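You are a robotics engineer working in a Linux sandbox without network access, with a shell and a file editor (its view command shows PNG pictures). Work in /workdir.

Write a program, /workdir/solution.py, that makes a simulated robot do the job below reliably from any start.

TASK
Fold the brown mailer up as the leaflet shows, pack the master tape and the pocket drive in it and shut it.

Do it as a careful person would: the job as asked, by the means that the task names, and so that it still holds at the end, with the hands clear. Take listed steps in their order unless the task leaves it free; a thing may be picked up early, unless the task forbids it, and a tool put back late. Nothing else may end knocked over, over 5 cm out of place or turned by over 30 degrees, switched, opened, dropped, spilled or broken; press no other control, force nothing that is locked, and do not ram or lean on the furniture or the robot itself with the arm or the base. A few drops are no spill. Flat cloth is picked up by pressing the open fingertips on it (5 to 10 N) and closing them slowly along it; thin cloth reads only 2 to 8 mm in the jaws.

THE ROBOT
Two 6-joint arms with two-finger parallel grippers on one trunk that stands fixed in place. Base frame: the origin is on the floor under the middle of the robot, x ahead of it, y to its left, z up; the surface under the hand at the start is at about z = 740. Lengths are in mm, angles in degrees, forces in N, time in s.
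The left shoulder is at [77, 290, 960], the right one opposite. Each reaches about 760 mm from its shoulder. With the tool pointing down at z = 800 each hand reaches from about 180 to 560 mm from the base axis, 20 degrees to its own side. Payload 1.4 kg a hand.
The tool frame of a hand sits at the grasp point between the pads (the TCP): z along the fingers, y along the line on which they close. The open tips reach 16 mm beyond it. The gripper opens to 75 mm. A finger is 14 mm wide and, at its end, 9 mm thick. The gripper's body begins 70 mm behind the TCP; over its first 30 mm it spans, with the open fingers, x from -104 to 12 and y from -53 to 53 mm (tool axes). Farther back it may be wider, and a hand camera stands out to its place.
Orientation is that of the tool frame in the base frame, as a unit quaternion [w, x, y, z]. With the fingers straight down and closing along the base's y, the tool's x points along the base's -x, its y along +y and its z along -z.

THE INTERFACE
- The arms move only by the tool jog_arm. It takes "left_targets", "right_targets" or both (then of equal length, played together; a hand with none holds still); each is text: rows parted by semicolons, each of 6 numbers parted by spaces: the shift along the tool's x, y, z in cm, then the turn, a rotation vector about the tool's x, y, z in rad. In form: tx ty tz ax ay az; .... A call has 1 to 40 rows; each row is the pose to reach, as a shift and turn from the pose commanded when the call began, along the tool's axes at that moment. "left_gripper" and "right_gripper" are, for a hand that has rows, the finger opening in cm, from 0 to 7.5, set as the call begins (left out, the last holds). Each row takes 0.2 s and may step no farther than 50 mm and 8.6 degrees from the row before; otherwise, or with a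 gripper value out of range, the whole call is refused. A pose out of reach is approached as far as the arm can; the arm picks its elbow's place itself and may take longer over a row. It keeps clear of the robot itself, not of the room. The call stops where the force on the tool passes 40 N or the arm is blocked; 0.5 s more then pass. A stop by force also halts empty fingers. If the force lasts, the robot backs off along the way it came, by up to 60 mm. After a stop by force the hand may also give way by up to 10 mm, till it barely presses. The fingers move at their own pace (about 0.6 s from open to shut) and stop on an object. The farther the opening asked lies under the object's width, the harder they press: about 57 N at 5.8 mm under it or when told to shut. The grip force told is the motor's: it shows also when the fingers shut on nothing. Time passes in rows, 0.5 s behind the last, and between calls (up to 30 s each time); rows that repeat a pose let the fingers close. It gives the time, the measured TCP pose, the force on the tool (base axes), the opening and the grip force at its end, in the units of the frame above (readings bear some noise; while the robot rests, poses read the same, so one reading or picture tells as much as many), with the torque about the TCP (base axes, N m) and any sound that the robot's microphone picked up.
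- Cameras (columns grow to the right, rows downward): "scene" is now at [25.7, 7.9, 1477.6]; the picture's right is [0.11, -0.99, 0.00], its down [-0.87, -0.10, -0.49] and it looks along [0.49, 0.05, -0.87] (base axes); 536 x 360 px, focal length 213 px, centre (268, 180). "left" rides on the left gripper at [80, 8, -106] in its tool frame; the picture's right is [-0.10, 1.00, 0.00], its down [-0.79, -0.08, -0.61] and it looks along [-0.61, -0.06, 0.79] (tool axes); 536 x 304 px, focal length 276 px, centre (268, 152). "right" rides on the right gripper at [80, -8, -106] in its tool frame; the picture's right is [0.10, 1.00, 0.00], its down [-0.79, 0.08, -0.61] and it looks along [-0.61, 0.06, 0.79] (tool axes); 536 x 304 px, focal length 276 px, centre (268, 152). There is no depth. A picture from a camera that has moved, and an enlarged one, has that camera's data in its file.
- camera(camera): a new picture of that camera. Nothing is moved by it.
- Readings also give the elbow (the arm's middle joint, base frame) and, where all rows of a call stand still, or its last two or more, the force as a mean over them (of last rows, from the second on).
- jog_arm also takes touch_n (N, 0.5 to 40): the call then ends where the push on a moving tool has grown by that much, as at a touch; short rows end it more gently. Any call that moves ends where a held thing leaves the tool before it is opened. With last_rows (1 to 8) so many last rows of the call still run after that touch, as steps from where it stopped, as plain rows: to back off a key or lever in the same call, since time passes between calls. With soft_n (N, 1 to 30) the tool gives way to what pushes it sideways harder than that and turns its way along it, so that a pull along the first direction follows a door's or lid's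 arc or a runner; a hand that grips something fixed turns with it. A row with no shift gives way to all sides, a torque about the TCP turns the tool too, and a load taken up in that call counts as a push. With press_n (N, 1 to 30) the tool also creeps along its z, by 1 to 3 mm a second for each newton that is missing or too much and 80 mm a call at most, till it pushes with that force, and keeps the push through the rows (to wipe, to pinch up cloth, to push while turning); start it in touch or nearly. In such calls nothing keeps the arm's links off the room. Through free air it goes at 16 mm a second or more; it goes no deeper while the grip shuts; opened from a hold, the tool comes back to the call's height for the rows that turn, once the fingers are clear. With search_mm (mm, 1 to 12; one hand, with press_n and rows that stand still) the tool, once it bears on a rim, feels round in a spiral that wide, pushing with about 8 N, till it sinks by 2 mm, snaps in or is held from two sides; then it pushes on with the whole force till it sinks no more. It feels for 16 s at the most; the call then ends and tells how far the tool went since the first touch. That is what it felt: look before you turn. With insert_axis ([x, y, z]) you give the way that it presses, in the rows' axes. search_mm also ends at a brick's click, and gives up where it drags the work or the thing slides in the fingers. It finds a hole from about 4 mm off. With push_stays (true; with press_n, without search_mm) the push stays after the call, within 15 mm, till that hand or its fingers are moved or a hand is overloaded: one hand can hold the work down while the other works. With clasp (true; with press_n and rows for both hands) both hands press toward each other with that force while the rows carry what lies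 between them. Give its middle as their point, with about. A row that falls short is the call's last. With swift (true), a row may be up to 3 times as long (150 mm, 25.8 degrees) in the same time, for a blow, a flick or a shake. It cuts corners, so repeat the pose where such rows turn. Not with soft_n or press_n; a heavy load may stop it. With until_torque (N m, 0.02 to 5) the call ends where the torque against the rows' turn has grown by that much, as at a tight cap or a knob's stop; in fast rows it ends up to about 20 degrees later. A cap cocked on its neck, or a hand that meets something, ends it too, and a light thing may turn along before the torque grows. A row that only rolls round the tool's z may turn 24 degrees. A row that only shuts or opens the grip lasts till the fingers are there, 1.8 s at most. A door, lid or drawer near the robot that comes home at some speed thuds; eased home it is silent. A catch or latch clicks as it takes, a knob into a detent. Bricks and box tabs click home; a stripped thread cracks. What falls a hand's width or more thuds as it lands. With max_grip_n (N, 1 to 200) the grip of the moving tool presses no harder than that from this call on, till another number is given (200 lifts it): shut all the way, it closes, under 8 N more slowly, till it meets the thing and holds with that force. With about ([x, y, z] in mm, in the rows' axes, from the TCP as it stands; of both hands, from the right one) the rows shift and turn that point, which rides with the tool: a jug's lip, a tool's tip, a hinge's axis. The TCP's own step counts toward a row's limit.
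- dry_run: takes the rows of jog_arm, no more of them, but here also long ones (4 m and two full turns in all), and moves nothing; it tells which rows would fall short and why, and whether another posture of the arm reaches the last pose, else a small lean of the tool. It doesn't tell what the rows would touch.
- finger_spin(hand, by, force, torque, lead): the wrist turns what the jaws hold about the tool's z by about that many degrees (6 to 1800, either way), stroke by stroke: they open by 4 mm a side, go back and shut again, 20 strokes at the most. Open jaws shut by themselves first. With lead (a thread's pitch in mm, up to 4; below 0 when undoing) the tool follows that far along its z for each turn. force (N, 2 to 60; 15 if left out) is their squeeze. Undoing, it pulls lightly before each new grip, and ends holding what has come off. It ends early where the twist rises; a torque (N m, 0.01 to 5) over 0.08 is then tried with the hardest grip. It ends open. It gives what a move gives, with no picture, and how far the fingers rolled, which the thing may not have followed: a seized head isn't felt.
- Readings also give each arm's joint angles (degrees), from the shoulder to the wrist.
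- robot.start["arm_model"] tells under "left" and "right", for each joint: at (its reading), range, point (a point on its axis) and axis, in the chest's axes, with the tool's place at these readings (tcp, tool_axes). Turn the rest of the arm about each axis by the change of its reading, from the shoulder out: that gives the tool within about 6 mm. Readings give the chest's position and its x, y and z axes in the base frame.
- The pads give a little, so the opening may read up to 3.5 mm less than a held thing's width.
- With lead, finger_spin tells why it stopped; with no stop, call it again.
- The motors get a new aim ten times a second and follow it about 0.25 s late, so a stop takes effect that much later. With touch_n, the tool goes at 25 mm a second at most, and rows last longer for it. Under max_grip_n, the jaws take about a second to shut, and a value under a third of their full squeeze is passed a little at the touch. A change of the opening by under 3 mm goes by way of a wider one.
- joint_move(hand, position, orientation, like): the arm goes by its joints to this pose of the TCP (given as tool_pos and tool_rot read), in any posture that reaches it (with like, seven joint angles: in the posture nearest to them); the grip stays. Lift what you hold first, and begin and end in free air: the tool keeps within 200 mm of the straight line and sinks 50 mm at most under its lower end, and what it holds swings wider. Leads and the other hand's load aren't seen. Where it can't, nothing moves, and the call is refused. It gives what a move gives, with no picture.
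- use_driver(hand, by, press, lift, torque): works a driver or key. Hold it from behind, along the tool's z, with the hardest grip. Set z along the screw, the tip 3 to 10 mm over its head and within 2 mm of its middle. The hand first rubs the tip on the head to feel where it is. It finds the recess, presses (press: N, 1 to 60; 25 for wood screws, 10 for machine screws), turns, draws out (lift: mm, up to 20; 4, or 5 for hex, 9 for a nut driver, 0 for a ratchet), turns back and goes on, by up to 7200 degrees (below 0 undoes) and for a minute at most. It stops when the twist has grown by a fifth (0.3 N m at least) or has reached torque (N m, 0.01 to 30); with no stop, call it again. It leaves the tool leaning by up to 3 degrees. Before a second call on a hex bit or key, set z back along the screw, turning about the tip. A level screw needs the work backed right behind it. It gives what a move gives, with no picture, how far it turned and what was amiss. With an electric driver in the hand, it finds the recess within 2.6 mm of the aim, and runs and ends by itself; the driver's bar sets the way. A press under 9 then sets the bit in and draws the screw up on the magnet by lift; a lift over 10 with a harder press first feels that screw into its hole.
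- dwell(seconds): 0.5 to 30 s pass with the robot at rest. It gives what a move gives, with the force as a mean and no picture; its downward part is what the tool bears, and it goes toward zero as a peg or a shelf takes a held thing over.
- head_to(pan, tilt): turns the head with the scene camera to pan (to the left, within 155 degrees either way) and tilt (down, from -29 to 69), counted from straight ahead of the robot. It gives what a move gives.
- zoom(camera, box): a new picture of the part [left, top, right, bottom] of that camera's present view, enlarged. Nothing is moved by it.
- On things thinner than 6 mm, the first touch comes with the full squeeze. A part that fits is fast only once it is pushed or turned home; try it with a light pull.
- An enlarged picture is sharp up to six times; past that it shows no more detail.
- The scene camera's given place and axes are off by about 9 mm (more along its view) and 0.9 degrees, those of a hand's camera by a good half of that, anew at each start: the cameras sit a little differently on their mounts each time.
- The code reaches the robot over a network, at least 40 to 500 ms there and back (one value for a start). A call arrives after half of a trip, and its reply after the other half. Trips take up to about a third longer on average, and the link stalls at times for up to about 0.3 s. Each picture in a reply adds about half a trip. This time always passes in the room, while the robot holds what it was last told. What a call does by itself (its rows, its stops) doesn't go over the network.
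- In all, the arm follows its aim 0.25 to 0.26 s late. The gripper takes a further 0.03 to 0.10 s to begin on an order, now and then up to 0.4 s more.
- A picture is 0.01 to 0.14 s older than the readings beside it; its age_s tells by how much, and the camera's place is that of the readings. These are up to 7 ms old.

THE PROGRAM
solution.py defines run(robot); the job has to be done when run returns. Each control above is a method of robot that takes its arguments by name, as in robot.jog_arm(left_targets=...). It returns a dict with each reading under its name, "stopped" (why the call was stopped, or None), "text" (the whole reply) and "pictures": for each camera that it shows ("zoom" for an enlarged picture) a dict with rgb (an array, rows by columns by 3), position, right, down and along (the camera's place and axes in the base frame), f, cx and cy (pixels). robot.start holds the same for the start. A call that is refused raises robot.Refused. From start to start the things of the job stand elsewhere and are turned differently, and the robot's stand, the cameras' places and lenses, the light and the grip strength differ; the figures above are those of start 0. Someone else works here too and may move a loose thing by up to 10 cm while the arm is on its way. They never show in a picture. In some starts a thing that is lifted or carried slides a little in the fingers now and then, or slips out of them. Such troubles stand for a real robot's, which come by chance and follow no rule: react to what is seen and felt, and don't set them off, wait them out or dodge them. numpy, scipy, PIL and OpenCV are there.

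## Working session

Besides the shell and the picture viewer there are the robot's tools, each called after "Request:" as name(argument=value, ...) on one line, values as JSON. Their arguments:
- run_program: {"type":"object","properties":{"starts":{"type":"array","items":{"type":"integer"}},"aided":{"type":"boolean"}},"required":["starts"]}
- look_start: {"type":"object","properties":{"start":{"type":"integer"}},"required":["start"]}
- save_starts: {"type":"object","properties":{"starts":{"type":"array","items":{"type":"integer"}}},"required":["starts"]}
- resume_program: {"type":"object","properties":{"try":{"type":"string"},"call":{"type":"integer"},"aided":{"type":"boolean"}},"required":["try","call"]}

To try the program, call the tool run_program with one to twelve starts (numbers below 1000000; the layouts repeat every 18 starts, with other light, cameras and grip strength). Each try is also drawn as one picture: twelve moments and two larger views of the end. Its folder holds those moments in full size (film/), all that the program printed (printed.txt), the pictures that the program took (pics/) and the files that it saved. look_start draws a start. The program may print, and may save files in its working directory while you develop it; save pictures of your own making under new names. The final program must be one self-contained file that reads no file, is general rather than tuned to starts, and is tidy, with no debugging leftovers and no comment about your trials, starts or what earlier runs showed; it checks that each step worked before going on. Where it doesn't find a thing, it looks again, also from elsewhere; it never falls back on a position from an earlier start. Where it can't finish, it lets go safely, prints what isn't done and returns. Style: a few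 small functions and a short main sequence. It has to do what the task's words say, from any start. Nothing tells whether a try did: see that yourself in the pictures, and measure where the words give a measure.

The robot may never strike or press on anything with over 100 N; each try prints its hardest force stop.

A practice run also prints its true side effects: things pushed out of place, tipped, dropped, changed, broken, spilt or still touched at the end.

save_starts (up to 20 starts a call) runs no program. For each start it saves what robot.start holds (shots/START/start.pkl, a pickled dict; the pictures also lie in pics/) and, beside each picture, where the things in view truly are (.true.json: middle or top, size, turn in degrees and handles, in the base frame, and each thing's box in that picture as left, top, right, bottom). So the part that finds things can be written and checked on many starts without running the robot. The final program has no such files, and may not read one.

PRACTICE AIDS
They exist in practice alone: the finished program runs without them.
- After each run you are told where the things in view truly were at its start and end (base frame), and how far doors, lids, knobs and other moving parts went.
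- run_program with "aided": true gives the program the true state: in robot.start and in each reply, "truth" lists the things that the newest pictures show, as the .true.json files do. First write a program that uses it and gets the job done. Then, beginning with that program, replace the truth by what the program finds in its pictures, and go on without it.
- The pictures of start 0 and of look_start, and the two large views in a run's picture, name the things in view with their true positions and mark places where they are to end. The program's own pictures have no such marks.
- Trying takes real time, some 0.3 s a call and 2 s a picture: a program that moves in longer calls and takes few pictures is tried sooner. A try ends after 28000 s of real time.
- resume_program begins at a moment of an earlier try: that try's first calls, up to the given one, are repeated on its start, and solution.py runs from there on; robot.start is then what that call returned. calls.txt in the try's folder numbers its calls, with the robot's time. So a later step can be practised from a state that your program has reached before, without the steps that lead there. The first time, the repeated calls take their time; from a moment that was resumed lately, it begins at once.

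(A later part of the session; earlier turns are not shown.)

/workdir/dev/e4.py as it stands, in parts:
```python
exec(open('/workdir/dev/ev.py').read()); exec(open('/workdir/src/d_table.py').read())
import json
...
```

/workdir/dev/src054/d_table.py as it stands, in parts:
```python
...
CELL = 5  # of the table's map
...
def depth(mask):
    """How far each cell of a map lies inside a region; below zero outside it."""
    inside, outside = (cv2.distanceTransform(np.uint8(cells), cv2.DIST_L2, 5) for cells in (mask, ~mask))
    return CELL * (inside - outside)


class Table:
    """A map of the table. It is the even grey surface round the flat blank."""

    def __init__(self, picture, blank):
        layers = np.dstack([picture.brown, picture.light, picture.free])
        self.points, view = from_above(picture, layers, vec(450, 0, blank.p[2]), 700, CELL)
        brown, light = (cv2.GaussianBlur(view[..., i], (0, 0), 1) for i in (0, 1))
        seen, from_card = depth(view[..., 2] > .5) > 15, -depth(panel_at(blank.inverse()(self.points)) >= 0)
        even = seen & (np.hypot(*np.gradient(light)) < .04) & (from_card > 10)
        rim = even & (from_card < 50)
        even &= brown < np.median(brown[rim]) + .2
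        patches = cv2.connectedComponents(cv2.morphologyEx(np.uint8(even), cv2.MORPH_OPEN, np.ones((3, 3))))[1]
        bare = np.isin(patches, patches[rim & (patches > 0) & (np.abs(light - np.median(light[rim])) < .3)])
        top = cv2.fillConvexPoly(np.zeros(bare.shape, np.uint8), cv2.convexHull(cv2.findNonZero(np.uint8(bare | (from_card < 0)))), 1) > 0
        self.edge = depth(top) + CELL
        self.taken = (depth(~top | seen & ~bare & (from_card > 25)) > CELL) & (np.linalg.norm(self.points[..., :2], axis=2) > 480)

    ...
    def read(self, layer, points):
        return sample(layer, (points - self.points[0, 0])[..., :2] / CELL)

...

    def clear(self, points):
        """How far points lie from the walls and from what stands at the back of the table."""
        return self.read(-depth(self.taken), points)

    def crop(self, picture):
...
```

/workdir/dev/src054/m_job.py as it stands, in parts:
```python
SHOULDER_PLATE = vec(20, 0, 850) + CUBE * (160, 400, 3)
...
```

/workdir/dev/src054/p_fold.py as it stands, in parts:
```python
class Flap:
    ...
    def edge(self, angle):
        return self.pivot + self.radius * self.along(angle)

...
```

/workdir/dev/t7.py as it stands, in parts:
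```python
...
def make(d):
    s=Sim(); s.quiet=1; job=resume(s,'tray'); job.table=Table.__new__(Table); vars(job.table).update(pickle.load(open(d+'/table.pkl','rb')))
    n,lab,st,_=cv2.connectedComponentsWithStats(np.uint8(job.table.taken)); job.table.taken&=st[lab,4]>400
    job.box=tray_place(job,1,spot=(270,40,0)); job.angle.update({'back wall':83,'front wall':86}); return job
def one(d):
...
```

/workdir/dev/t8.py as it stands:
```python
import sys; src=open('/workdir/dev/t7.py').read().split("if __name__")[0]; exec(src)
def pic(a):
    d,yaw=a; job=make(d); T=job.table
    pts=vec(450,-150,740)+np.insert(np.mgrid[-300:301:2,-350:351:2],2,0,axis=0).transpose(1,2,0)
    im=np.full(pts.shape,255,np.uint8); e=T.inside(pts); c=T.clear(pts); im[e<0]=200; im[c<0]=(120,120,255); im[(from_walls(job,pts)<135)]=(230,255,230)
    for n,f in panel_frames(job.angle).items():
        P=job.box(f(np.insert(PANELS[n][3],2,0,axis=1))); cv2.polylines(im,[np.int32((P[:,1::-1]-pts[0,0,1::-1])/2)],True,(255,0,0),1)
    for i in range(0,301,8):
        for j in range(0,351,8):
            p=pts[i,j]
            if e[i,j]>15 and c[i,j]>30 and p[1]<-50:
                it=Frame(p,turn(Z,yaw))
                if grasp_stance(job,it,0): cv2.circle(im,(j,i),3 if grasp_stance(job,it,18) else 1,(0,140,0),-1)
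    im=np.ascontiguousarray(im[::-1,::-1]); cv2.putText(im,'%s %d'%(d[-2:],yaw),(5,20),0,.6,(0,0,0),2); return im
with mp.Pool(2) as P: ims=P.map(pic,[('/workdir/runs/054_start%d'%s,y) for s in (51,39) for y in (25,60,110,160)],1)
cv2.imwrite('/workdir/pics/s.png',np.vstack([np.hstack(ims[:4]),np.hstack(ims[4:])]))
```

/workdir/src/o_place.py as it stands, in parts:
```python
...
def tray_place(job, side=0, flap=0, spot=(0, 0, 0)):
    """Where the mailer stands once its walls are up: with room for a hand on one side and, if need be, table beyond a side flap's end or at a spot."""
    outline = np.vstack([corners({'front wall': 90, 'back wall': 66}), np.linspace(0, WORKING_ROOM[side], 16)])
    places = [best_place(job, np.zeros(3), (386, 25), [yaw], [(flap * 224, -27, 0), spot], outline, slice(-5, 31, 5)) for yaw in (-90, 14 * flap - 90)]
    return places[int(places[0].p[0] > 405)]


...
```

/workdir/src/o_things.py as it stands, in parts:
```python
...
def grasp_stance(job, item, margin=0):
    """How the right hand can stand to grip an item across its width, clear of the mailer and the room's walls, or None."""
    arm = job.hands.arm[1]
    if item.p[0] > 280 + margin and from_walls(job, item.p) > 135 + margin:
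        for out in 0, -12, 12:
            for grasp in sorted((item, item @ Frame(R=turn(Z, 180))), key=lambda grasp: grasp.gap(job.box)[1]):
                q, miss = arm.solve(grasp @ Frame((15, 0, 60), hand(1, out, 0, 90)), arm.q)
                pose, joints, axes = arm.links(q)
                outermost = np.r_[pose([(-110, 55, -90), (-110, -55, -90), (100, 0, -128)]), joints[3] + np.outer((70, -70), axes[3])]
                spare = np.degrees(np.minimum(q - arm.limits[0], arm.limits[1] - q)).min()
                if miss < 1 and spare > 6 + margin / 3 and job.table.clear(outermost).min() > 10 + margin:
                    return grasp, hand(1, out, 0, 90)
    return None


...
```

View /workdir/pics/s.png

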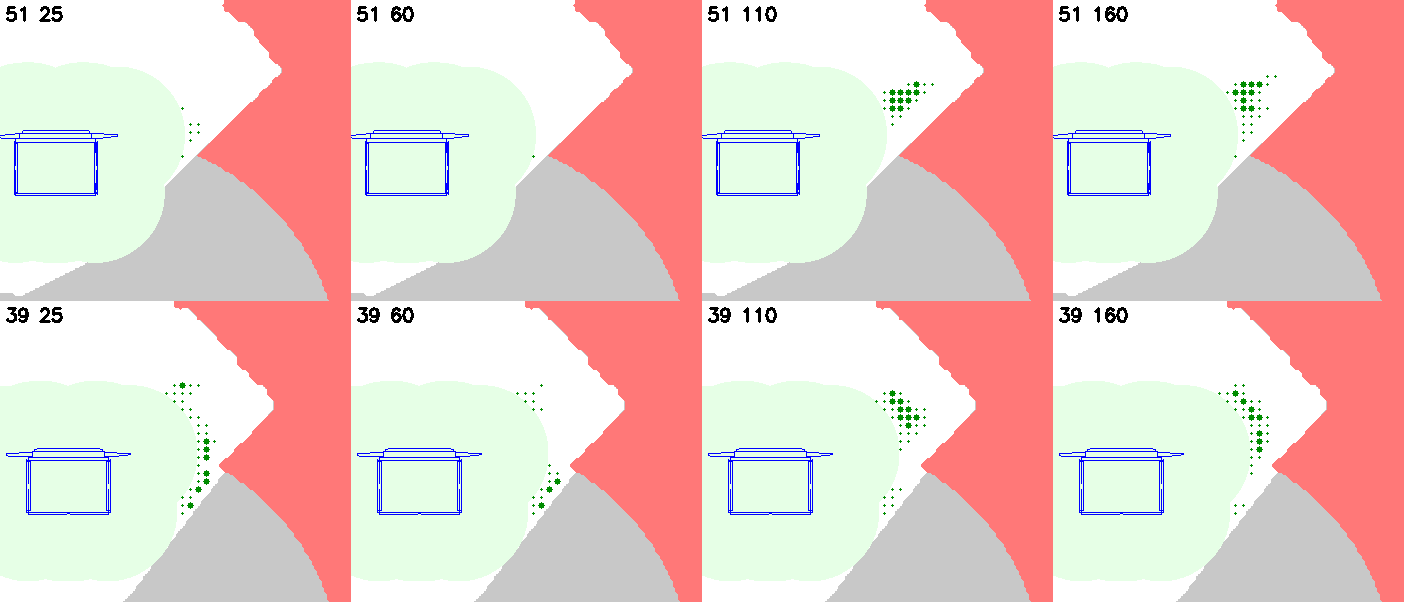

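```bash
cd /workdir; python3 - <<'E'
p='src/d_table.py'; s=open(p).read()
s=s.replace('''class Table:
''','''def hull(mask):
    return cv2.fillConvexPoly(np.zeros(mask.shape, np.uint8), cv2.convexHull(cv2.findNonZero(np.uint8(mask))), 1) > 0


class Table:
''')
s=s.replace('''        top = cv2.fillConvexPoly(np.zeros(bare.shape, np.uint8), cv2.convexHull(cv2.findNonZero(np.uint8(bare | (from_card < 0)))), 1) > 0
        self.edge = depth(top) + CELL
''','''        top = hull(bare | (from_card < 0))
        self.edge = depth(top) + CELL
        self.gap = hull(top | (np.abs(self.points[..., :2]) < SHOULDER_PLATE[-1, :2]).all(axis=2)) & ~top  # between the table and the robot
''')
s=s.replace('''    def clear(self, points):
        """How far points lie from the walls and from what stands at the back of the table."""
        return self.read(-depth(self.taken), points)
''','''    def clear(self, points, aloft=False):
        """How far points lie from the walls and from what stands at the back of the table. Points aloft may lie beyond its front edge."""
        return self.read(-depth(self.taken & ~(self.gap & aloft)), points)
''')
open(p,'w').write(s)
p='src/o_things.py'; s=open(p).read()
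s=s.replace("job.table.clear(outermost).min()","job.table.clear(outermost, aloft=True).min()")
open(p,'w').write(s)
p='dev/t7.py'; s=open(p).read()
s=s.replace("    job.box=tray_place(job,1,spot","    T=job.table; top=T.edge>CELL; T.gap=hull(top|(np.abs(T.points[...,:2])<SHOULDER_PLATE[-1,:2]).all(axis=2))&~top\n    job.box=tray_place(job,1,spot")
s=s.replace("job.table.taken&=st[lab,4]>400","job.table.taken&=(st[lab,4]>400)|(job.table.edge<40)")
open(p,'w').write(s)
E
sed -n '/^class FakeTable/,$p' loc/h.py; sed -i 's/im\[c<0\]=(120,120,255)/im[c<0]=(190,190,255); im[T.clear(pts,True)<0]=(120,120,255)/' dev/t8.py
```

```text
class FakeTable(Table):
    def __init__(self, front=float(os.environ.get('FRONT', 200))):
        self.points = vec(450, 0, 740) + np.insert(np.mgrid[-700:701:CELL, -700:701:CELL], 2, 0, axis=0).T
        x, y = self.points[..., 0], self.points[..., 1]
        self.edge = np.float32(np.minimum(x - front, np.minimum(y + 470, 450 - y))); self.taken = (x > front + 450) & (np.abs(y) < 130) | (y < -515)
_jinit = Job.__init__
def _j(self, robot):
    _jinit(self, robot); self.table = FakeTable()
    if 'T' in os.environ: vars(self.table).update(pickle.load(open('/workdir/runs/048_start%s/table.pkl' % os.environ['T'], 'rb')))
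    for l in [l for l in open('/workdir/runs/048_start%s/log.txt' % os.environ['T']) if l.startswith('saw')][:2] if 'T' in os.environ else []: self.table.forget(vec(*map(float, re.search(r'\[([^]]*)\]', l)[1].split())), 85)
Job.__init__ = _j
def _true_item(job, name):
    job.hands.note(job.robot.dwell(.1)); t = TRUTH[name]; return Frame(vec(*t['centre']) - ITEMS[name] * Z / 2, turn(Z, t['yaw']))
def see_items(job, names):
    make_way(job, 1, high=True); make_way(job, 1)
    for name in names: job.items[name] = _true_item(job, name)
def find_item(picture, name, near, reach, labelled=True):
    item = _true_item(JOB[0], name); return (.8 if np.linalg.norm((item.p - near)[:2]) < reach * 1.2 else .2), item
JOB = [None]
def _j2(self, robot): _j(self, robot); JOB[0] = self
Job.__init__ = _j2
Job.close_up = lambda job, *a: None
```

```bash
cd /workdir; sed -i 's/ | (y < -515)$/ | (y < -515); self.gap = np.zeros(x.shape, bool)/' loc/h.py; time K=3,15 python3 dev/t7.py; python3 dev/t8.py
```

```text
3 054_start39 box [381.  65.] -90  480,-210:18 480,-210:18 500,-220:18 500,-220:18 500,-220:18 480,-210:18 530,-220:18 510,-210:18 500,-220:18 510,-210:18 510,-210:18 480,-210:18 0.3s
15 054_start51 box [416.  90.] -90  520,-190:18 520,-190:18 520,-190:18 520,-190:18 520,-190:18 520,-190:18 520,-190:18 520,-190:18 520,-190:18 520,-190:18 520,-190:18 520,-190:18 0.1s
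real	0m4.910s
user	0m6.608s
sys	0m0.224s
```

View /workdir/pics/s.png

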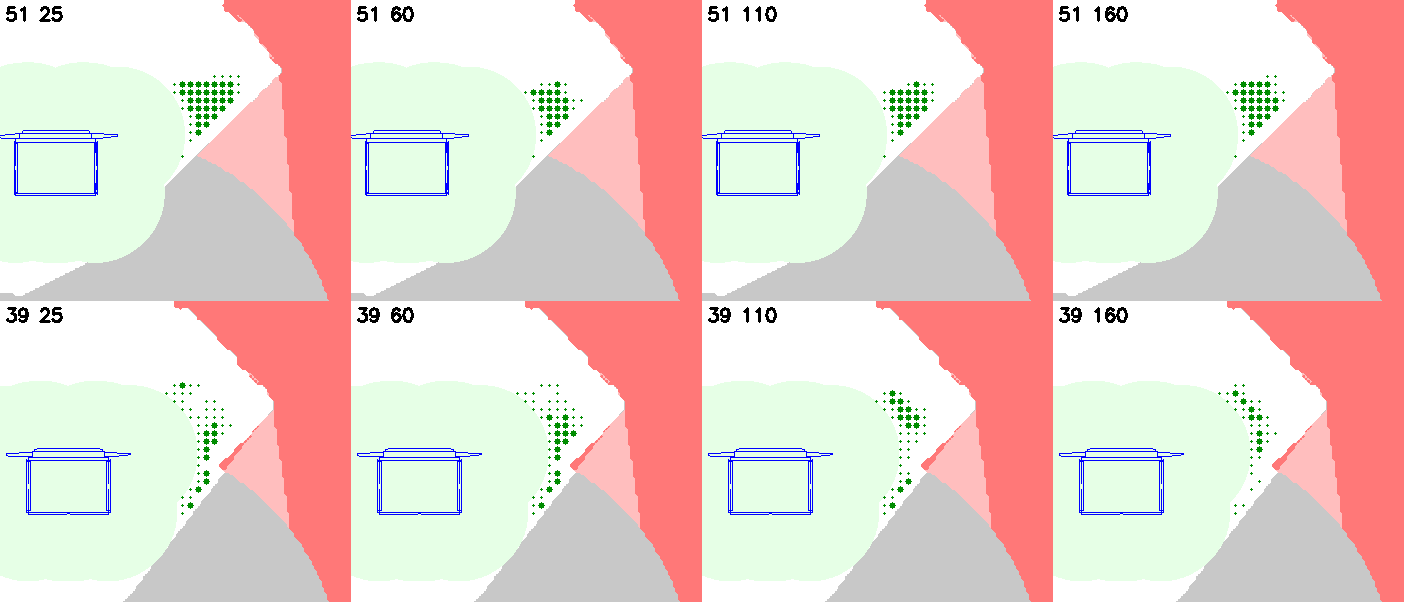

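```bash
cd /workdir; python3 - <<'E'
p='src/d_table.py'; s=open(p).read()
s=s.replace(".all(axis=2)) & ~top  # between",".all(axis=2)) & (self.edge < 20)  # between")
open(p,'w').write(s)
E
cat src/p_fold.py; grep -hE '^(rock|stroke|latch|FAILED)' runs/054_start*/log.txt | awk '{print $1,$2}' | sort | uniq -c
```

```text
class Flap:
    """A wall of the mailer, and the point of an edge by which a hand raises it."""

    def __init__(self, name, side, pivot, edge, moment):
        self.name, self.side = name, side
        self.pivot = vec(*pivot, 1.5)
        self.radius = np.linalg.norm(vec(*edge, 1.5) - self.pivot)
        self.out = (vec(*edge, 1.5) - self.pivot) / self.radius
        self.force = moment / self.radius

    def along(self, angle):
        return self.out * cos(angle) + Z * sin(angle)

    def normal(self, angle):
        return Z * cos(angle) - self.out * sin(angle)

    def edge(self, angle):
        return self.pivot + self.radius * self.along(angle)

    def behind(self, angle, overlap):
        """Where the fingertips are when they lie against the flap, so far below its edge."""
        point = self.edge(angle) - overlap * self.along(max(angle, 90)) + 8 * self.out
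        return np.maximum(point, (-np.inf, -np.inf, 3))


def break_crease(job, flap, R, top, squeeze, slant=(0, 0, 0)):
    """Slides the shut fingers over the table against the edge of a flat wall and lifts it by friction."""
    side, out = flap.side, flap.out
    beside = flap.edge(0) + 14 * out + 3 * Z
    job.go(side, at(beside + 70 * Z, R), at(beside + 10 * Z, R), speed=220, grip=0)
    job.go(side, at(beside - 6 * Z, R), at(beside - 6 * Z, R, -3.5 * Z), speed=40)
    start = job.now(side).p - 6 * out
    job.go(side, *[at(start, R, -share * min(squeeze[1][0], 7.5) * (out + slant) - 3.5 * Z) for share in np.linspace(.3, 1, 8)])
    offset = job.now(side).p - flap.edge(0)
    report(job, 'touch', ini(flap.name), side, -side)
    if abs(offset @ out - 7) > 9:
        raise Failed('the fingers missed the edge of the ' + flap.name)
    way = [at(flap.edge(a) + offset, R, flap.force * min(1, a / 8) * flap.normal(a) - np.interp(a, *squeeze) * (flap.along(a) + slant))
           for a in (0, 3, *np.arange(top, 6, -10)[::-1])]
    job.go(side, *way, speed=flap.radius * .8)
    report(job, 'lift', ini(flap.name), side, -side)
    job.go(side, at(job.now(side).p + 8 * out, R), at(flap.edge(top / 2) + 25 * out + 12 * Z, R), speed=150)


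def push_over(job, flap, stance, top, overlap, last):
    """Gets behind a wall that has begun to rise, pushes it on to the top angle and holds it there. Stance gives the hand's rotation at each angle."""
    side, start = flap.side, job.angle[flap.name]
    first = flap.behind(start, overlap) + 14 * flap.out
    job.go(side, at(first + 10 * flap.out + (overlap + 20) * Z, stance(start)), at(first, stance(start)), speed=220, grip=0)
    way = [at(flap.behind(a, overlap), stance(a), flap.force * np.interp(a, [start, start + 12], [0, 1])
              * (np.interp(a, [start, start * 1.5 + 25], [0, 1]) * flap.normal(a) - np.interp(a, [35, 50, 80], [.8, .6, 0]) * flap.along(a)))
           for a in np.linspace(start, top, 14)]
    job.go(side, *way, at(flap.behind(top, overlap), stance(top), last * flap.force * flap.normal(top)), speed=flap.radius)
    job.hands.dwell(7)
    report(job, 'over', ini(flap.name) + ' l llw', side, -side)
    job.go(side, *[at(flap.behind(a, overlap), stance(a)) for a in np.linspace(top - 10, 65, 6)], at(flap.behind(62, -25), stance(62)), speed=200)
    report(job, 'rest', ini(flap.name) + ' l llw', side, -side)


def raise_front(job):
    flap = Flap('front wall', 1, (26, -51.5), (26, -112.3), 265)
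    if job.angle[flap.name] < 8:
        hold(job, -1, (0, 22), hand(-1, near=-33, roll=90), (0, -4, -18))
        break_crease(job, flap, hand(1, roll=-90), 50, ([15, 50], [8, 7.5]))
    else:
        hold(job, -1, (-10, 62), hand(-1, near=-33, roll=90), (0, -3, -15))
        push_over(job, flap, lambda angle: hand(1, 10, 15, -90), 148, 13, 2.8)


def raise_back(job):
    """The half-raised lid outweighs the floor and tips it, so its angle is measured with the floor held down."""
    flap = Flap('back wall', -1, (-92, 51.5), (-92, 199), 265)
    if job.angle[flap.name] < 35:
        hold(job, 1, (-20, 5), hand(1, out=30, roll=60), (0, 3, -18))
        look(job, {flap.name: (0, 40)})
        for enough in 12, 12, 7, 6:
            if job.angle[flap.name] >= enough:
                break
            break_crease(job, flap, hand(-1, roll=71), 55, ([15, 50], [8, 5]), -.3 * X)
            make_way(job, -1)
            look(job, {flap.name: (0, 40)})
        lift_off(job, 1)
    if job.angle[flap.name] >= 6:
        hold(job, 1, (141, 0), hand(1, out=33, near=21), (0, 0, -18))
        push_over(job, flap, lambda angle: hand(-1, np.interp(angle, [105, 145], [39, 15]), roll=85), 145, 18, 1.3)
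        job.go(1, at(job.now(1).p + 100 * Z, job.now(1).R), speed=200)


EAR_STANCES = {'back': ([0, 60, 100], [(42, 10, -25), (45, 16, -30), (45, 28, -30)]),
               'front': ([0, 60, 130], [(40, 18, 100), (45, 15, 90), (45, 8, 80)])}


def fold_ear(job, side, end):
    """Pushes an ear round low down, so that its wall stays upright."""
    name, toward = '%s %s ear' % (NAME[side], end), 1 if end == 'back' else -1

    def behind(angle, gap=10, radius=36, force=0):
        frame = panel_frames({**job.angle, name: angle})[name]
        knots, stances = EAR_STANCES[end]
        R = hand(side, *(np.interp(angle, knots, column) for column in zip(*stances)))
        return at(frame((side * (80 + radius), toward * 65, -gap)), R, force * frame.R @ Z)
    start = job.angle[name]
    first = behind(start, 22, 85)[0]
    job.go(side, at(first.p + 70 * Z, first.R), at(first.p, first.R), behind(start, 22), speed=200, grip=0)
    job.go(side, *[behind(a, force=np.interp(a - start, [0, 15], [0, 3])) for a in np.linspace(start, 146, 14)], speed=45)
    job.hands.dwell(3)
    report(job, 'ear', ini(name) + ' fw bw', side, -side)
    last = behind(146)[0]
    job.go(side, behind(125), behind(110), at(behind(110)[0].p + (side * 45, 0, 70), last.R), speed=150)
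    report(job, 'rest', ini(name) + ' fw bw', side, -side)


def fold_ears(job, side):
    place_tray(job, side)
    grip_front(job, -side)
    report(job, 'grip', 'fw', -side)
    for end in ('back', 'front'):
        if job.angle['%s %s ear' % (NAME[side], end)] < 68:
            fold_ear(job, side, end)


def by_finger(side, point, R, opening, push=(0, 0, 0)):
    """The waypoint that puts the middle of one finger's tip on a point: the inner finger, or the front one if the hand is rolled."""
    return at(point + R @ (0, -side * (opening / 2 + 4), 4), R, push)


def side_parts(side):
    return [NAME[side] + part for part in (' outer wall', ' wall top', ' inner wall')]


def behind_strip(side, outer, bend, across=0., along=0., gap=5):
    """The waypoint that lays the inner finger on the end of a side flap whose two upper creases share the bend."""
    parts, slope = side_parts(side), outer + bend
    frame = panel_frames(dict(zip(parts, (outer, bend / 2, bend / 2))))[parts[2]]
    lean, near = np.interp(slope, [60, 130, 180, 240], [0, 15, 15, 0]), np.interp(slope, [40, 100], [0, 32])
    point = frame((side * 209.5, np.interp(slope, [40, 120], [-20, -13]), -1.5)) - turn(-side * Y, max(slope, 90 - lean)) @ (side * 20, 0, gap)
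    return by_finger(side, np.maximum(point, (-np.inf, -np.inf, 8)), hand(side, lean, near), 62, frame.R @ (-side * along, 0, across))


def roll_over(job, side):
    """Pushes a half-raised side flap up, over the ears and down with one finger, while the other comes to lie outside."""
    names = ' '.join(map(ini, side_parts(side)))
    outer, top, inner = (job.angle[name] for name in side_parts(side))
    bend, first = top + inner, behind_strip(side, outer, top + inner, gap=20)[0]
    job.go(side, at(first.p + (side * 10, 0, 60), first.R), at(first.p, first.R), speed=220, grip=62)
    steps = [(o, bend + np.interp(o - outer, [0, 20], [0, 22]), np.interp(o - outer, [0, 15], [.5, 1.7]), np.interp(o + bend, [30, 70], [2, 0]))
             for o in np.linspace(outer, 90, 7)]
    steps += [(90, b, 3.3, np.interp(b, [90, 130], [0, -2])) for b in np.linspace(min(bend + 22, 130), 152, 9)[1:]]
    for i in range(0, len(steps), 5):
        job.go(side, *(behind_strip(side, *step) for step in steps[i:i + 5]), speed=70)
        report(job, 'roll %d %d' % steps[i + 4][:2], names + ' fw bw l llw', side)
        if side * (job.now(side).p - behind_strip(side, *steps[i + 4])[0].p)[0] > 8.5 or np.linalg.norm(job.hands.arm[side].force()) > 10:
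            job.go(side, *(behind_strip(side, *step[:2]) for step in steps[i + 3::-2]), at(first.p, first.R), speed=70)
            raise Failed('the %s wall is caught' % NAME[side])


def rock(job, side, squeeze, lean):
    """Grips the double wall and leans inward. The fingers roll on it, and the inner one draws the inner wall down."""
    R, clicks, x = hand(side, 0, 32), job.hands.clicks, job.now(side).p[0]
    job.hands.grip(side, 14)
    job.go(side, at((x, -10, 25), R))
    job.hands.grip(side, 0, squeeze)
    point = job.now(side).p
    for angle in np.linspace(0, lean, 4):
        if job.hands.clicks == clicks:
            job.go(side, *[at(point, turn(Y, -side * angle) @ R, (side * angle * squeeze / 80, 0, -12))] * 2, speed=30)
            report(job, 'rock %g %.0f' % (squeeze, angle), ' '.join(map(ini, side_parts(side))), side)
    job.go(side, at(job.now(side).p, job.now(side).R))
    job.hands.grip(side, 16)
    job.go(side, at(point, R))


def stroke(job, side, squeeze, lean):
    """Grips the double wall lightly and pushes down, so that the fingers slide and drag the inner wall along."""
    R, clicks, x = hand(side, lean, 32), job.hands.clicks, job.now(side).p[0]
    job.hands.grip(side, 14)
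    job.go(side, at((x, -10, 39), R))
    job.hands.grip(side, 0, squeeze)
    for force in 14, 19, 24:
        if job.hands.clicks == clicks and job.now(side).p[2] > 25:
            job.go(side, at((x, -10, 32), R, -force * Z), speed=30)
            report(job, 'stroke', ' '.join(map(ini, side_parts(side))), side)
    job.go(side, at(job.now(side).p, R))


def latch(job, side):
    """Squeezes the double wall shut, and works the inner wall down till its tab clicks into the slot."""
    names = ' '.join(map(ini, side_parts(side))) + ' fw bw'
    R, clicks = hand(side, 0, 32), job.hands.clicks
    job.go(side, *[at((side * 84, -10, 26), R, -6 * Z)] * 2, grip=46)
    job.go(side, at((side * 79, -10, job.now(side).p[2]), R))
    report(job, 'deep', names, side)
    for way, squeeze, lean in [(rock, 20, 13), (rock, 12, 15), (rock, 30, 15), (stroke, 6, 0), (stroke, 7, 2), (stroke, 6, -2), (stroke, 8.5, 1), (stroke, 5, 4)] * 2:
        if job.hands.clicks == clicks and job.hands.grip(side, 0) > 11:
            report(job, 'jam', names, side)
            job.go(side, at(job.now(side).p, R, 4 * Z), at(job.now(side).p, R))
        report(job, 'shut', names, side)
        if job.hands.clicks > clicks:
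            break
        way(job, side, squeeze, lean)


def flatten_wing(job):
    """Pushes back the wing by which the back wall was raised, as it would stand in the side flap's way."""
    R = hand(-1, 35, 10, 90)
    job.go(-1, at((-135, 5, 150), R), at((-108, 12, 118), R), speed=200, grip=0)
    job.go(-1, at((-108, 60, 118), R, 2.5 * Y), speed=60)
    report(job, 'flatten', 'llw l bw', -1)
    job.go(-1, at((-108, 25, 118), R), at((-150, 5, 140), R), speed=150)
    job.angle['left lid wing'] = -3
    report(job, 'flat', 'llw l bw', -1)


def raise_side(job, side):
    """Lifts a side flap off the table, and tells whether a finger fits under its end."""
    names = side_parts(side)

    def risen():
        return panel_frames(job.angle)[names[2]]((side * 209.5, 0, 0))[2] >= 15
    for _ in range(3):
        if not risen():
            break_crease(job, Flap(names[0], side, (side * 83.3, -27), (side * 209.5, -27), 160), hand(side), 55, ([3, 15], [6, 3]))
            make_way(job, side)
            look(job, dict.fromkeys(names[:2], (0, 50)))
    return risen()


def fold_side(job, side):
    """One hand holds the mailer by its lid while the other rolls a side flap over the ears."""
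    place_tray(job, side, side)
    grip_panel(job, -side, 'lid', (-side * 57, 51, 91), turn(X, -2) @ hand(-side, 55, 0, 90), 15)
    report(job, 'held', 'fw bw l', -side)
    if side < 0:
        flatten_wing(job)
        make_way(job, -1)
    look(job, {'back wall': (60, 100)})
    if job.angle['back wall'] < 78:
        raise Failed('the back wall is not upright')
    if raise_side(job, side):
        roll_over(job, side)
        clicks = job.hands.clicks
        try:
            latch(job, side)
        finally:
            job.hands.grip(side, 40)
            if job.hands.clicks == clicks:  # a loose inner wall would hook the finger
                job.go(side, *(behind_strip(side, *step) for step in ((90, 150), (90, 130), (80, 110), (60, 100), (45, 90, 0, 0, 25))), speed=60, grip=62)
                report(job, 'backed', ' '.join(map(ini, side_parts(side))), side)


def fold_walls(job):
    attempt(job, 'raise the front wall', raise_front, lambda: job.angle['front wall'] > 74, {'front wall': (0, 100)}, 7)
    attempt(job, 'raise the back wall', raise_back, lambda: job.angle['back wall'] > 62, {'back wall': (0, 100), 'left lid wing': (0, 50)})
    mark(job, 'back')
    for side in NAME:
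        ears = ['%s %s ear' % (NAME[side], end) for end in ('back', 'front')]
        attempt(job, 'fold the %s ears' % NAME[side], lambda job: fold_ears(job, side), lambda: min(job.angle[ear] for ear in ears) > 68,
                {'back wall': (56, 100), **dict.fromkeys(ears, (0, 110))}, 3)
    mark(job, 'ears')
    for side in NAME:
        parts = side_parts(side)
        attempt(job, 'fold the %s wall' % NAME[side], lambda job: fold_side(job, side), lambda: sum(job.angle[part] for part in parts) > 245,
                {'back wall': (56, 100), **dict.fromkeys(parts[:2], (2, 90))})
    mark(job, 'tray')
     11 FAILED the
     84 rock 20
```

```bash
cd /workdir; for r in 050 051 052 053 054; do echo $r $(grep -hE '^(rock|stroke|jam)' runs/${r}_start*/log.txt | awk '{print $1 ($1=="rock"?$2:"")}' | sort | uniq -c); done; grep -E '^(rock (12|30)|stroke|jam)' runs/05[1-4]_start*/log.txt | cut -c1-150 | head -20; grep -h '^rock' runs/054_start*/log.txt | awk '{print $3}' | sort | uniq -c; cat dev/names.py
```

```text
050 4 rock12 71 rock20 4 rock30
051
052
053 15 rock12 81 rock20 12 rock30 25 stroke
054 84 rock20
runs/053_start19/log.txt:rock 12 0 #244 t=596 box [393  22 741] -92/0 low=90 lwt=77.8 liw=102 L [-76.5 -13.2  21.9] F [ -0.6   0.1 -11.8] op 9.1 g 18.
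runs/053_start19/log.txt:rock 12 5 #245 t=597 box [393  22 741] -92/0 low=90 lwt=78.5 liw=102 L [-78.  -13.8  21.4] F [ -1.9   0.1 -11.2] op 10.8 g 27
runs/053_start19/log.txt:rock 12 10 #246 t=599 box [393  21 741] -91/0 low=90 lwt=79.5 liw=101 L [-78.5 -15.2  21.1] F [ -2.5   0.6 -11.6] op 15.0 g 1
runs/053_start26/log.txt:rock 12 0 #254 t=584 box [373  25 741] -90/0 low=90 lwt=72.8 liw=107 L [-79.9 -11.2  23.9] F [ -0.7  -0.1 -12.4] op 8.7 g 19.
runs/053_start26/log.txt:rock 12 5 #255 t=585 box [373  25 741] -90/0 low=90 lwt=73.9 liw=106 L [-80.7 -12.4  23.5] F [ -2.    0.1 -12. ] op 10.2 g 25
runs/053_start26/log.txt:rock 12 10 #256 t=587 box [373  24 741] -90/0 low=90 lwt=75.0 liw=105 L [-81.7 -12.7  23.4] F [ -2.6   0.2 -12.1] op 14.6 g 1
runs/053_start26/log.txt:rock 12 15 #257 t=588 box [373  24 741] -90/0 low=90 lwt=75.6 liw=105 L [-83.3 -12.9  23. ] F [ -3.    0.2 -11.9] op 18.5 g 1
runs/053_start26/log.txt:rock 30 0 #266 t=601 box [372  25 741] -89/0 low=90 lwt=69.4 liw=111 L [-80.2 -11.5  22.3] F [ -0.4  -0.  -12.4] op 8.4 g 33.
runs/053_start26/log.txt:rock 30 5 #267 t=603 box [372  25 741] -89/0 low=90 lwt=70.6 liw=110 L [-81.8 -12.6  22.3] F [ -2.9   0.1 -12.1] op 10.3 g 31
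runs/053_start26/log.txt:rock 30 10 #268 t=604 box [372  25 741] -89/0 low=90 lwt=72.7 liw=107 L [-83.2 -13.1  21.9] F [ -4.9   0.3 -11.9] op 13.8 g 3
runs/053_start26/log.txt:rock 30 15 #269 t=606 box [371  25 741] -89/0 low=90 lwt=74.6 liw=106 L [-84.8 -13.9  22.4] F [ -6.8   0.8 -12.3] op 17.6 g 3
runs/053_start26/log.txt:stroke    #278 t=618 box [373  25 741] -90/0 low=90 lwt=71.3 liw=109 L [-80.8 -11.9  37.2] F [ -0.3   2.2 -19.4] op 8.7 g 33.
runs/053_start26/log.txt:stroke    #279 t=619 box [373  25 741] -90/0 low=90 lwt=71.3 liw=109 L [-80.2 -12.9  37.1] F [ -0.7   2.  -24.6] op 8.7 g 34.
runs/053_start26/log.txt:stroke    #280 t=620 box [373  25 741] -90/0 low=90 lwt=71.3 liw=109 L [-80.1 -11.   38.1] F [ -0.9   1.6 -29.6] op 8.7 g 34.
runs/053_start26/log.txt:stroke    #286 t=629 box [373  25 741] -90/0 low=90 lwt=68.3 liw=112 L [-79.7  -7.7  40.6] F [  0.5   2.1 -20.8] op 8.7 g 22.
runs/053_start26/log.txt:stroke    #287 t=630 box [373  25 741] -90/0 low=90 lwt=68.4 liw=112 L [-80.2  -7.   40.9] F [  0.2   1.9 -25.9] op 8.7 g 22.
runs/053_start26/log.txt:stroke    #288 t=631 box [373  25 741] -90/0 low=90 lwt=71.6 liw=108 L [-80.1  -8.5  40.5] F [ -0.3   1.9 -31.1] op 8.8 g 23.
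runs/053_start26/log.txt:stroke    #294 t=639 box [372  23 741] -89/0 low=90 lwt=73.0 liw=107 L [-77.8 -10.3  36.9] F [ -0.8   1.2 -17.6] op 9.6 g 5.3
runs/053_start26/log.txt:stroke    #295 t=640 box [372  23 741] -89/0 low=90 lwt=75.2 liw=105 L [-77.5 -12.9  28.6] F [ -1.6  -1.1 -17. ] op 10.1 g 7.
runs/053_start26/log.txt:stroke    #296 t=641 box [372  23 741] -89/0 low=90 lwt=76.3 liw=104 L [-78.1 -17.1  21.5] F [ -2.5  -2.8 -17.6] op 9.6 g 6.7
     24 0
     12 13
     24 4
     24 9
import dis,builtins,sys,types
src=open('/workdir/solution.py').read(); code=compile(src,'solution.py','exec'); g={}; exec(code,g); bad=set()
def walk(c):
    for i in dis.get_instructions(c):
        if i.opname=='LOAD_GLOBAL' and i.argval not in g and not hasattr(builtins,i.argval): bad.add((c.co_name,i.argval))
    for k in c.co_consts:
        if isinstance(k,types.CodeType): walk(k)
walk(code); bad={b for b in bad if b[0]!='start_up'}; print('undefined:',bad or 'none')grep: runs/051_start*/log.txt: No such file or directory
grep: runs/052_start*/log.txt: No such file or directory
```

```bash
cd /workdir; grep -n -E '^(rock|stroke|shut|jam|backed|deep|roll 90 152|FAILED|MARK|held|  TEXT)' runs/053_start26/log.txt | sed -n '/MARK ears/,/MARK tray/p' | cut -c1-170 | tail -62 | awk 'NR>24'; grep -c '^stroke' runs/053_start*/log.txt | grep -v ':0'
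```

```text
102:shut      #262 t=595 box [372  25 742] -89/0 low=90 lwt=67.6 liw=112 fw=85 bw=82? L [-81.5 -13.4  21.3] F [0.3 0.2 0.4] op 8.4
103:rock 30 0 #266 t=601 box [372  25 741] -89/0 low=90 lwt=69.4 liw=111 L [-80.2 -11.5  22.3] F [ -0.4  -0.  -12.4] op 8.4 g 33.7 lean 0.4
104:rock 30 5 #267 t=603 box [372  25 741] -89/0 low=90 lwt=70.6 liw=110 L [-81.8 -12.6  22.3] F [ -2.9   0.1 -12.1] op 10.3 g 31.9 lean 4.3
105:rock 30 10 #268 t=604 box [372  25 741] -89/0 low=90 lwt=72.7 liw=107 L [-83.2 -13.1  21.9] F [ -4.9   0.3 -11.9] op 13.8 g 32.9 lean 9.0
106:rock 30 15 #269 t=606 box [371  25 741] -89/0 low=90 lwt=74.6 liw=106 L [-84.8 -13.9  22.4] F [ -6.8   0.8 -12.3] op 17.6 g 33.8 lean 14.0
108:shut      #274 t=613 box [373  25 742] -90/0 low=90 lwt=72.2 liw=108 fw=85 bw=82? L [-81.7 -13.8  20.7] F [ 0.2 -0.   0.3] op 8.5
109:stroke    #278 t=618 box [373  25 741] -90/0 low=90 lwt=71.3 liw=109 L [-80.8 -11.9  37.2] F [ -0.3   2.2 -19.4] op 8.7 g 33.4 lean 0.3
110:  TEXT#279 left hand out of reach, approached as far as the arm can: row 1 (row 1: the arm would meet the robot's body; short by 7.0 mm and 1.0 degrees)
111:stroke    #279 t=619 box [373  25 741] -90/0 low=90 lwt=71.3 liw=109 L [-80.2 -12.9  37.1] F [ -0.7   2.  -24.6] op 8.7 g 34.0 lean 0.4
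112:  TEXT#280 left hand out of reach, approached as far as the arm can: row 1 (row 1: the arm would meet the robot's body; short by 25.0 mm and 5.0 degrees)
113:stroke    #280 t=620 box [373  25 741] -90/0 low=90 lwt=71.3 liw=109 L [-80.1 -11.   38.1] F [ -0.9   1.6 -29.6] op 8.7 g 34.0 lean 0.3
114:shut      #282 t=623 box [373  25 742] -90/1 low=90 lwt=69.8 liw=110 fw=85 bw=82? L [-79.8 -12.7  37.7] F [-0.1  0.4 -0.3] op 8.7
115:stroke    #286 t=629 box [373  25 741] -90/0 low=90 lwt=68.3 liw=112 L [-79.7  -7.7  40.6] F [  0.5   2.1 -20.8] op 8.7 g 22.7 lean -0.7
116:stroke    #287 t=630 box [373  25 741] -90/0 low=90 lwt=68.4 liw=112 L [-80.2  -7.   40.9] F [  0.2   1.9 -25.9] op 8.7 g 22.5 lean -0.5
117:  TEXT#288 left hand out of reach, approached as far as the arm can: row 1 (row 1: the arm would meet the robot's body; short by 5.0 mm and 1.0 degrees)
118:stroke    #288 t=631 box [373  25 741] -90/0 low=90 lwt=71.6 liw=108 L [-80.1  -8.5  40.5] F [ -0.3   1.9 -31.1] op 8.8 g 23.5 lean -0.5
119:shut      #290 t=634 box [373  25 745] -90/3 low=90 lwt=69.3 liw=111 fw=85 bw=82? L [-80.1  -5.9  43.7] F [ 0.9  0.1 -1.9] op 8.8
120:stroke    #294 t=639 box [372  23 741] -89/0 low=90 lwt=73.0 liw=107 L [-77.8 -10.3  36.9] F [ -0.8   1.2 -17.6] op 9.6 g 5.3 lean 1.5
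121:stroke    #295 t=640 box [372  23 741] -89/0 low=90 lwt=75.2 liw=105 L [-77.5 -12.9  28.6] F [ -1.6  -1.1 -17. ] op 10.1 g 7.4 lean 1.1
122:stroke    #296 t=641 box [372  23 741] -89/0 low=90 lwt=76.3 liw=104 L [-78.1 -17.1  21.5] F [ -2.5  -2.8 -17.6] op 9.6 g 6.7 lean 0.8
123:shut      #298 t=645 box [371  22 747] -88/6 low=90 lwt=74.7 liw=106 fw=85 bw=82? L [-76.4 -14.2  28.2] F [-0.2  1.4 -3.9] op 8.4
124:stroke    #302 t=650 box [371  22 741] -89/0 low=90 lwt=75.3 liw=105 L [-75.8  -3.8  38. ] F [ -0.    0.  -16.6] op 9.6 g 8.1 lean -0.6
125:stroke    #303 t=651 box [371  22 741] -89/0 low=90 lwt=77.0 liw=103 L [-76.2  -5.3  31.7] F [ -0.9  -2.1 -16.9] op 9.6 g 8.9 lean -0.8
126:stroke    #304 t=652 box [371  22 741] -89/0 low=90 lwt=77.7 liw=102 L [-78.2  -8.9  23.6] F [ -1.8  -4.  -16.9] op 9.7 g 8.6 lean -0.6
127:shut      #306 t=655 box [372  22 746] -90/5 low=90 lwt=74.4 liw=106 fw=85 bw=82? L [-77.1  -3.9  30.2] F [ 0.7  0.7 -3.6] op 8.7
128:stroke    #310 t=660 box [371  21 741] -90/0 low=90 lwt=76.6 liw=102 L [-74.7  -0.6  40.6] F [  0.3  -0.1 -17.2] op 10.3 g 6.2 lean -3.5
129:stroke    #311 t=662 box [371  21 741] -90/0 low=90 lwt=76.8 liw=102 L [-75.3  -5.3  30.8] F [ -1.   -3.  -15.6] op 10.8 g 6.7 lean -3.3
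130:  TEXT#312 left hand out of reach, approached as far as the arm can: row 1 (row 1: the arm would meet the robot's body; short by 5.0 mm and 1.0 degrees)
131:stroke    #312 t=663 box [371  21 741] -90/0 low=90 lwt=77.3 liw=102 L [-76. -10.  23.] F [ -2.2  -4.6 -15.9] op 11.7 g 7.2 lean -3.2
132:shut      #314 t=667 box [370  23 747] -91/6 low=90 lwt=77.6 liw=103 fw=85 bw=82? L [-78.   -2.9  33.2] F [ 2.1  1.4 -6.7] op 8.9
133:rock 20 0 #318 t=673 box [369  21 752] -90/12 low=90 lwt=74.6 liw=106 L [-75.2   9.7  49.2] F [ -0.5  -0.9 -12.6] op 9.0 g 17.2 lean 0.1
134:rock 20 4 #319 t=674 box [368  20 753] -89/13 low=90 lwt=77.0 liw=103 L [-74.9   8.1  49.9] F [ -2.2   0.2 -13.3] op 9.9 g 21.2 lean 3.2
135:  TEXT#320 heard: click
136:rock 20 9 #320 t=676 box [367  19 753] -89/14 low=90 lwt=80.1 liw=100 L [-75.    6.7  50.3] F [ -3.6   0.9 -13.9] op 11.7 g 23.3 lean 6.9
137:shut      #323 t=680 box [367  17 764] -91/26 low=90 lwt=75.9 liw=103 fw=85? bw=82? L [-66.9  31.5  76.7] F [  1.3   2.1 -10.5] op 16.2
139:MARK tray 332
runs/053_start26/log.txt:15
runs/053_start33/log.txt:10
```

```bash
cd /workdir; diff dev/src053/p_fold.py src/p_fold.py; sed -n '/MARK ears/,/MARK tray/p' runs/053_start26/log.txt | grep -E '^(rock|stroke|shut|jam|backed|deep|roll|FAILED|MARK|held|flat|  TEXT)' | cut -c1-190 | sed -n '12,34p'
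```

```text
232c232
<     place_tray(job, side)
---
>     place_tray(job, side, side)
238a239,240
>     if job.angle['back wall'] < 78:
>         raise Failed('the back wall is not upright')
rock 20 13 #201 t=490 box [374  25 741] -90/0 row=90 rwt=79.7 riw=101 R [ 80.7 -14.8  20.6] F [  3.7   0.9 -11.9] op 16.4 g 21.9 lean -11.4
shut      #205 t=496 box [376  25 742] -90/1 row=90 rwt=78.8 riw=100 fw=86 bw=84 R [ 75.8 -11.3  20. ] F [ 0.6 -0.6  1.9] op 16.0
held      #219 t=520 box [374  26 742] -90/1 fw=86 bw=84 l=4 R [58.1 58.  91.7] F [ -0.1  -0.2 -14.7] op 2.5
flatten   #221 t=525 box [375  26 743] -90/1 llw=-22 l=5 bw=84 L [-106.8   66.   122.2] F [-0.1  1.8 -0.5] op 0.0
flat      #222 t=526 box [375  26 743] -90/2 llw=-3 l=5 bw=84 L [-149.5    4.5  140.2] F [ 0.3 -0.2  0.1] op 0.0
roll 64 22 #233 t=552 box [373  24 742] -89/0 low=72 lwt=7.7 liw=7 fw=85? bw=82 l=6 llw=-3 L [-148.6  -12.3   94.9] F [0.5 0.1 0.1] op 61.8
roll 90 71 #234 t=554 box [373  24 742] -89/0 low=91 lwt=52.3 liw=14 fw=85? bw=82? l=6 llw=-3 L [-81.8 -11.5  72.4] F [ 1.4  0.5 -3.8] op 61.8
roll 90 152 #235 t=556 box [373  24 742] -89/0 low=89 lwt=84.0 liw=77 fw=85 bw=82? l=6 llw=-3? L [-95.3 -14.5  26.7] F [-1.7 -0.2 -2.5] op 62.1
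deep      #237 t=558 box [373  25 742] -89/0 low=88 lwt=78.2 liw=73 fw=85 bw=82? L [-75.1 -11.9  19.3] F [-0.6  1.5 -2.2] op 46.3
shut      #238 t=560 box [373  24 742] -89/0 low=90 lwt=68.6 liw=111 fw=85 bw=82? L [-79.9 -11.2  20. ] F [ 0.1  1.4 -3. ] op 8.3
rock 20 0 #242 t=565 box [373  24 741] -89/0 low=90 lwt=68.8 liw=111 L [-80.  -11.   23.5] F [ -0.6  -0.4 -12.1] op 8.5 g 33.8 lean 0.0
rock 20 4 #243 t=567 box [373  24 741] -89/0 low=90 lwt=70.0 liw=110 L [-80.8 -12.   23.3] F [ -2.3  -0.2 -11.7] op 9.8 g 22.8 lean 3.1
rock 20 9 #244 t=569 box [373  24 741] -89/0 low=90 lwt=72.1 liw=108 L [-81.9 -12.4  23.1] F [ -3.3   0.1 -11.8] op 12.9 g 21.5 lean 7.5
rock 20 13 #245 t=570 box [373  24 741] -89/0 low=90 lwt=75.7 liw=105 L [-83.2 -12.5  23.1] F [ -4.4  -0.  -11.5] op 15.9 g 23.7 lean 11.7
shut      #250 t=578 box [374  25 741] -90/0 low=90 lwt=72.8 liw=107 fw=85 bw=82? L [-80.5 -13.4  21.5] F [0.1 0.3 0.2] op 8.5
rock 12 0 #254 t=584 box [373  25 741] -90/0 low=90 lwt=72.8 liw=107 L [-79.9 -11.2  23.9] F [ -0.7  -0.1 -12.4] op 8.7 g 19.2 lean -0.2
rock 12 5 #255 t=585 box [373  25 741] -90/0 low=90 lwt=73.9 liw=106 L [-80.7 -12.4  23.5] F [ -2.    0.1 -12. ] op 10.2 g 25.5 lean 3.8
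rock 12 10 #256 t=587 box [373  24 741] -90/0 low=90 lwt=75.0 liw=105 L [-81.7 -12.7  23.4] F [ -2.6   0.2 -12.1] op 14.6 g 11.5 lean 9.1
rock 12 15 #257 t=588 box [373  24 741] -90/0 low=90 lwt=75.6 liw=105 L [-83.3 -12.9  23. ] F [ -3.    0.2 -11.9] op 18.5 g 13.5 lean 14.7
shut      #262 t=595 box [372  25 742] -89/0 low=90 lwt=67.6 liw=112 fw=85 bw=82? L [-81.5 -13.4  21.3] F [0.3 0.2 0.4] op 8.4
rock 30 0 #266 t=601 box [372  25 741] -89/0 low=90 lwt=69.4 liw=111 L [-80.2 -11.5  22.3] F [ -0.4  -0.  -12.4] op 8.4 g 33.7 lean 0.4
rock 30 5 #267 t=603 box [372  25 741] -89/0 low=90 lwt=70.6 liw=110 L [-81.8 -12.6  22.3] F [ -2.9   0.1 -12.1] op 10.3 g 31.9 lean 4.3
rock 30 10 #268 t=604 box [372  25 741] -89/0 low=90 lwt=72.7 liw=107 L [-83.2 -13.1  21.9] F [ -4.9   0.3 -11.9] op 13.8 g 32.9 lean 9.0
```

```bash
cd /workdir; for d in runs/05[034]_start*; do awk -v d=${d:5} '/^deep/{printf "\n%s ", d} /^rock|^shut.*wt=/{for(i=1;i<=NF;i++) if($i~/wt=/) printf "%s%s ", ($1=="shut"?"|":""), substr($i,1,1) substr($i,5)} /heard: click/{printf "C "}' $d/log.txt; done | cut -c1-110 | grep -v '^$' | sed -E 's/start//; s/ [rl]([0-9])/ \1/g' | paste - - | column -t -s$'\t' | cut -c1-200
```

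```text
bash: column: command not found
```

```bash
cd /workdir; for d in runs/05[034]_start*; do awk -v d=${d:5} '/^deep/{printf "\n%s ", d} /^rock|^shut.*wt=/{for(i=1;i<=NF;i++) if($i~/wt=/) printf "%s%s ", ($1=="shut"?"|":""), substr($i,5)} /heard: click/{printf "C "}' $d/log.txt; done | cut -c1-100 | grep -v '^$' | sed -E 's/start//' | paste - - | cut -c1-200
```

```text
050_10 |67.3 69.1 71.6 C 79.7 |79.2 	050_10 |68.5 69.0 70.8 75.5 C 80.1 |78.2 
050_11 |67.6 69.9 72.1 76.3 C 80.6 |79.9 	050_11 |68.8 72.3 73.9 79.2 C 80.3 |80.4 
050_13 |68.1 69.1 70.4 75.4 C 80.4 |80.1 	050_13 |68.7 70.0 72.7 75.9 C 80.0 |79.2 
050_14 |68.6 70.5 72.2 77.8 C 80.3 |79.8 	050_14 |67.4 69.0 70.8 76.3 C 80.8 |79.0 
050_2 |68.1 70.4 73.7 79.2 C 80.5 |78.3 	050_2 |67.4 68.2 70.1 75.5 C 80.1 |77.9 
050_3 |69.4 70.3 73.2 C 79.9 |79.4 	050_3 |69.2 69.2 72.3 C 79.9 |79.4 
050_4 |67.8 70.4 74.0 C 80.1 |79.3 	050_4 |68.8 70.4 74.2 C 80.1 |79.2 
050_5 |70.1 69.6 72.5 C 80.0 |79.4 	050_5 |68.3 69.9 72.4 C 79.5 |78.7 
050_7 |68.2 69.3 71.0 C 79.5 |79.0 	050_7 |68.4 68.5 69.6 74.2 77.4 |73.8 73.6 75.4 78.1 78.9 |73.0 72.4 74.8 76.8 C 79.5 |77.6 
050_9 |68.3 69.2 72.8 C 80.2 |79.7 	050_9 |67.3 68.8 70.6 78.1 C 80.3 |80.0 
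053_120 |68.7 70.2 74.3 C 79.9 |79.4 	053_120 |69.2 69.3 73.0 C 79.8 |79.4 
053_18 |68.2 71.9 73.5 76.1 C 80.6 |79.9 	053_18 |67.5 68.7 69.3 73.7 C 80.9 |78.9 
053_19 |68.5 68.8 69.8 76.1 C 80.1 |79.9 	053_19 |68.0 68.8 69.5 73.8 77.1 |77.1 77.8 78.5 C 79.5 |78.9 
053_21 |67.4 69.9 72.9 77.7 C 80.9 |79.8 	053_21 |68.5 69.5 72.2 79.4 C 80.5 |80.0 
053_22 |67.7 69.8 72.2 C 79.5 |78.8 	053_22 |68.7 69.0 72.8 C 79.7 |79.0 
053_24 |68.7 69.2 71.6 76.4 C 81.2 |80.3 	053_24 |69.3 71.2 74.8 C 80.1 |79.6 
053_26 |68.5 69.0 70.5 74.2 C 79.7 |78.8 	053_26 |68.6 68.8 70.0 72.1 75.7 |72.8 72.8 73.9 75.0 75.6 |67.6 69.4 70.6 72.7 74.6 |72.2 |69.
053_28 |68.1 69.5 72.3 C 79.9 |79.4 	053_28 |69.0 70.7 73.5 C 79.8 |79.0 
053_32 |67.7 69.7 72.2 C 79.7 |79.1 	053_32 |68.9 69.3 71.4 75.6 C 79.5 |76.4 
053_33 |57.1 56.7 57.5 57.8 57.9 |55.7 52.8 57.1 57.9 58.1 |55.9 57.2 57.6 57.9 57.5 |56.1 |56.	053_35 |67.4 69.5 71.8 C 79.6 |79.4 
053_35 |68.9 69.9 74.9 C 81.4 |80.8 	054_138 |69.1 69.3 72.7 C 79.9 |79.5 
054_138 |68.5 69.3 72.7 C 79.7 |79.0 	054_37 |67.6 70.0 74.1 C 81.4 |80.7 
054_37 |68.5 69.3 72.9 C 80.4 |79.9 	054_38 |67.5 69.0 71.4 78.4 C 80.8 |80.7 
054_38 |67.4 69.0 71.5 78.4 C 80.4 |79.8 	054_39 |68.3 69.9 74.8 C 80.9 |80.4 
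054_39 |68.0 68.4 71.0 78.5 C 80.1 |75.5 	054_41 |67.9 69.1 72.8 C 79.9 |79.3 
054_41 |67.6 69.6 72.6 C 79.6 |78.9 	054_43 |68.5 69.4 73.9 C 79.9 |79.3 
054_43 |67.6 69.8 71.3 75.5 C 80.6 |79.7 	054_44 |69.6 68.6 70.6 76.7 C 80.3 |77.6 
054_44 |68.9 70.2 72.8 78.7 C 79.6 |76.4 	054_45 |68.9 68.8 70.6 75.3 C 80.4 |80.2 
054_45 |68.8 68.5 69.0 72.3 C 79.7 |79.3 	054_47 |68.0 70.7 71.4 73.1 C 79.9 |79.7 
054_47 |68.5 69.7 71.7 77.9 C 80.2 |79.7 	054_49 |68.4 69.0 73.8 C 80.1 |79.6 
054_49 |68.6 69.8 72.0 C 79.5 |79.0 	054_51 |68.9 69.2 71.7 76.6 C 80.2 |80.1 
054_51 |67.4 70.4 74.3 C 79.8 |79.1 	054_52 |68.0 71.1 74.2 C 79.8 |79.1 
054_52 |68.7 69.9 71.5 76.8 C 80.0 |79.1 	
```

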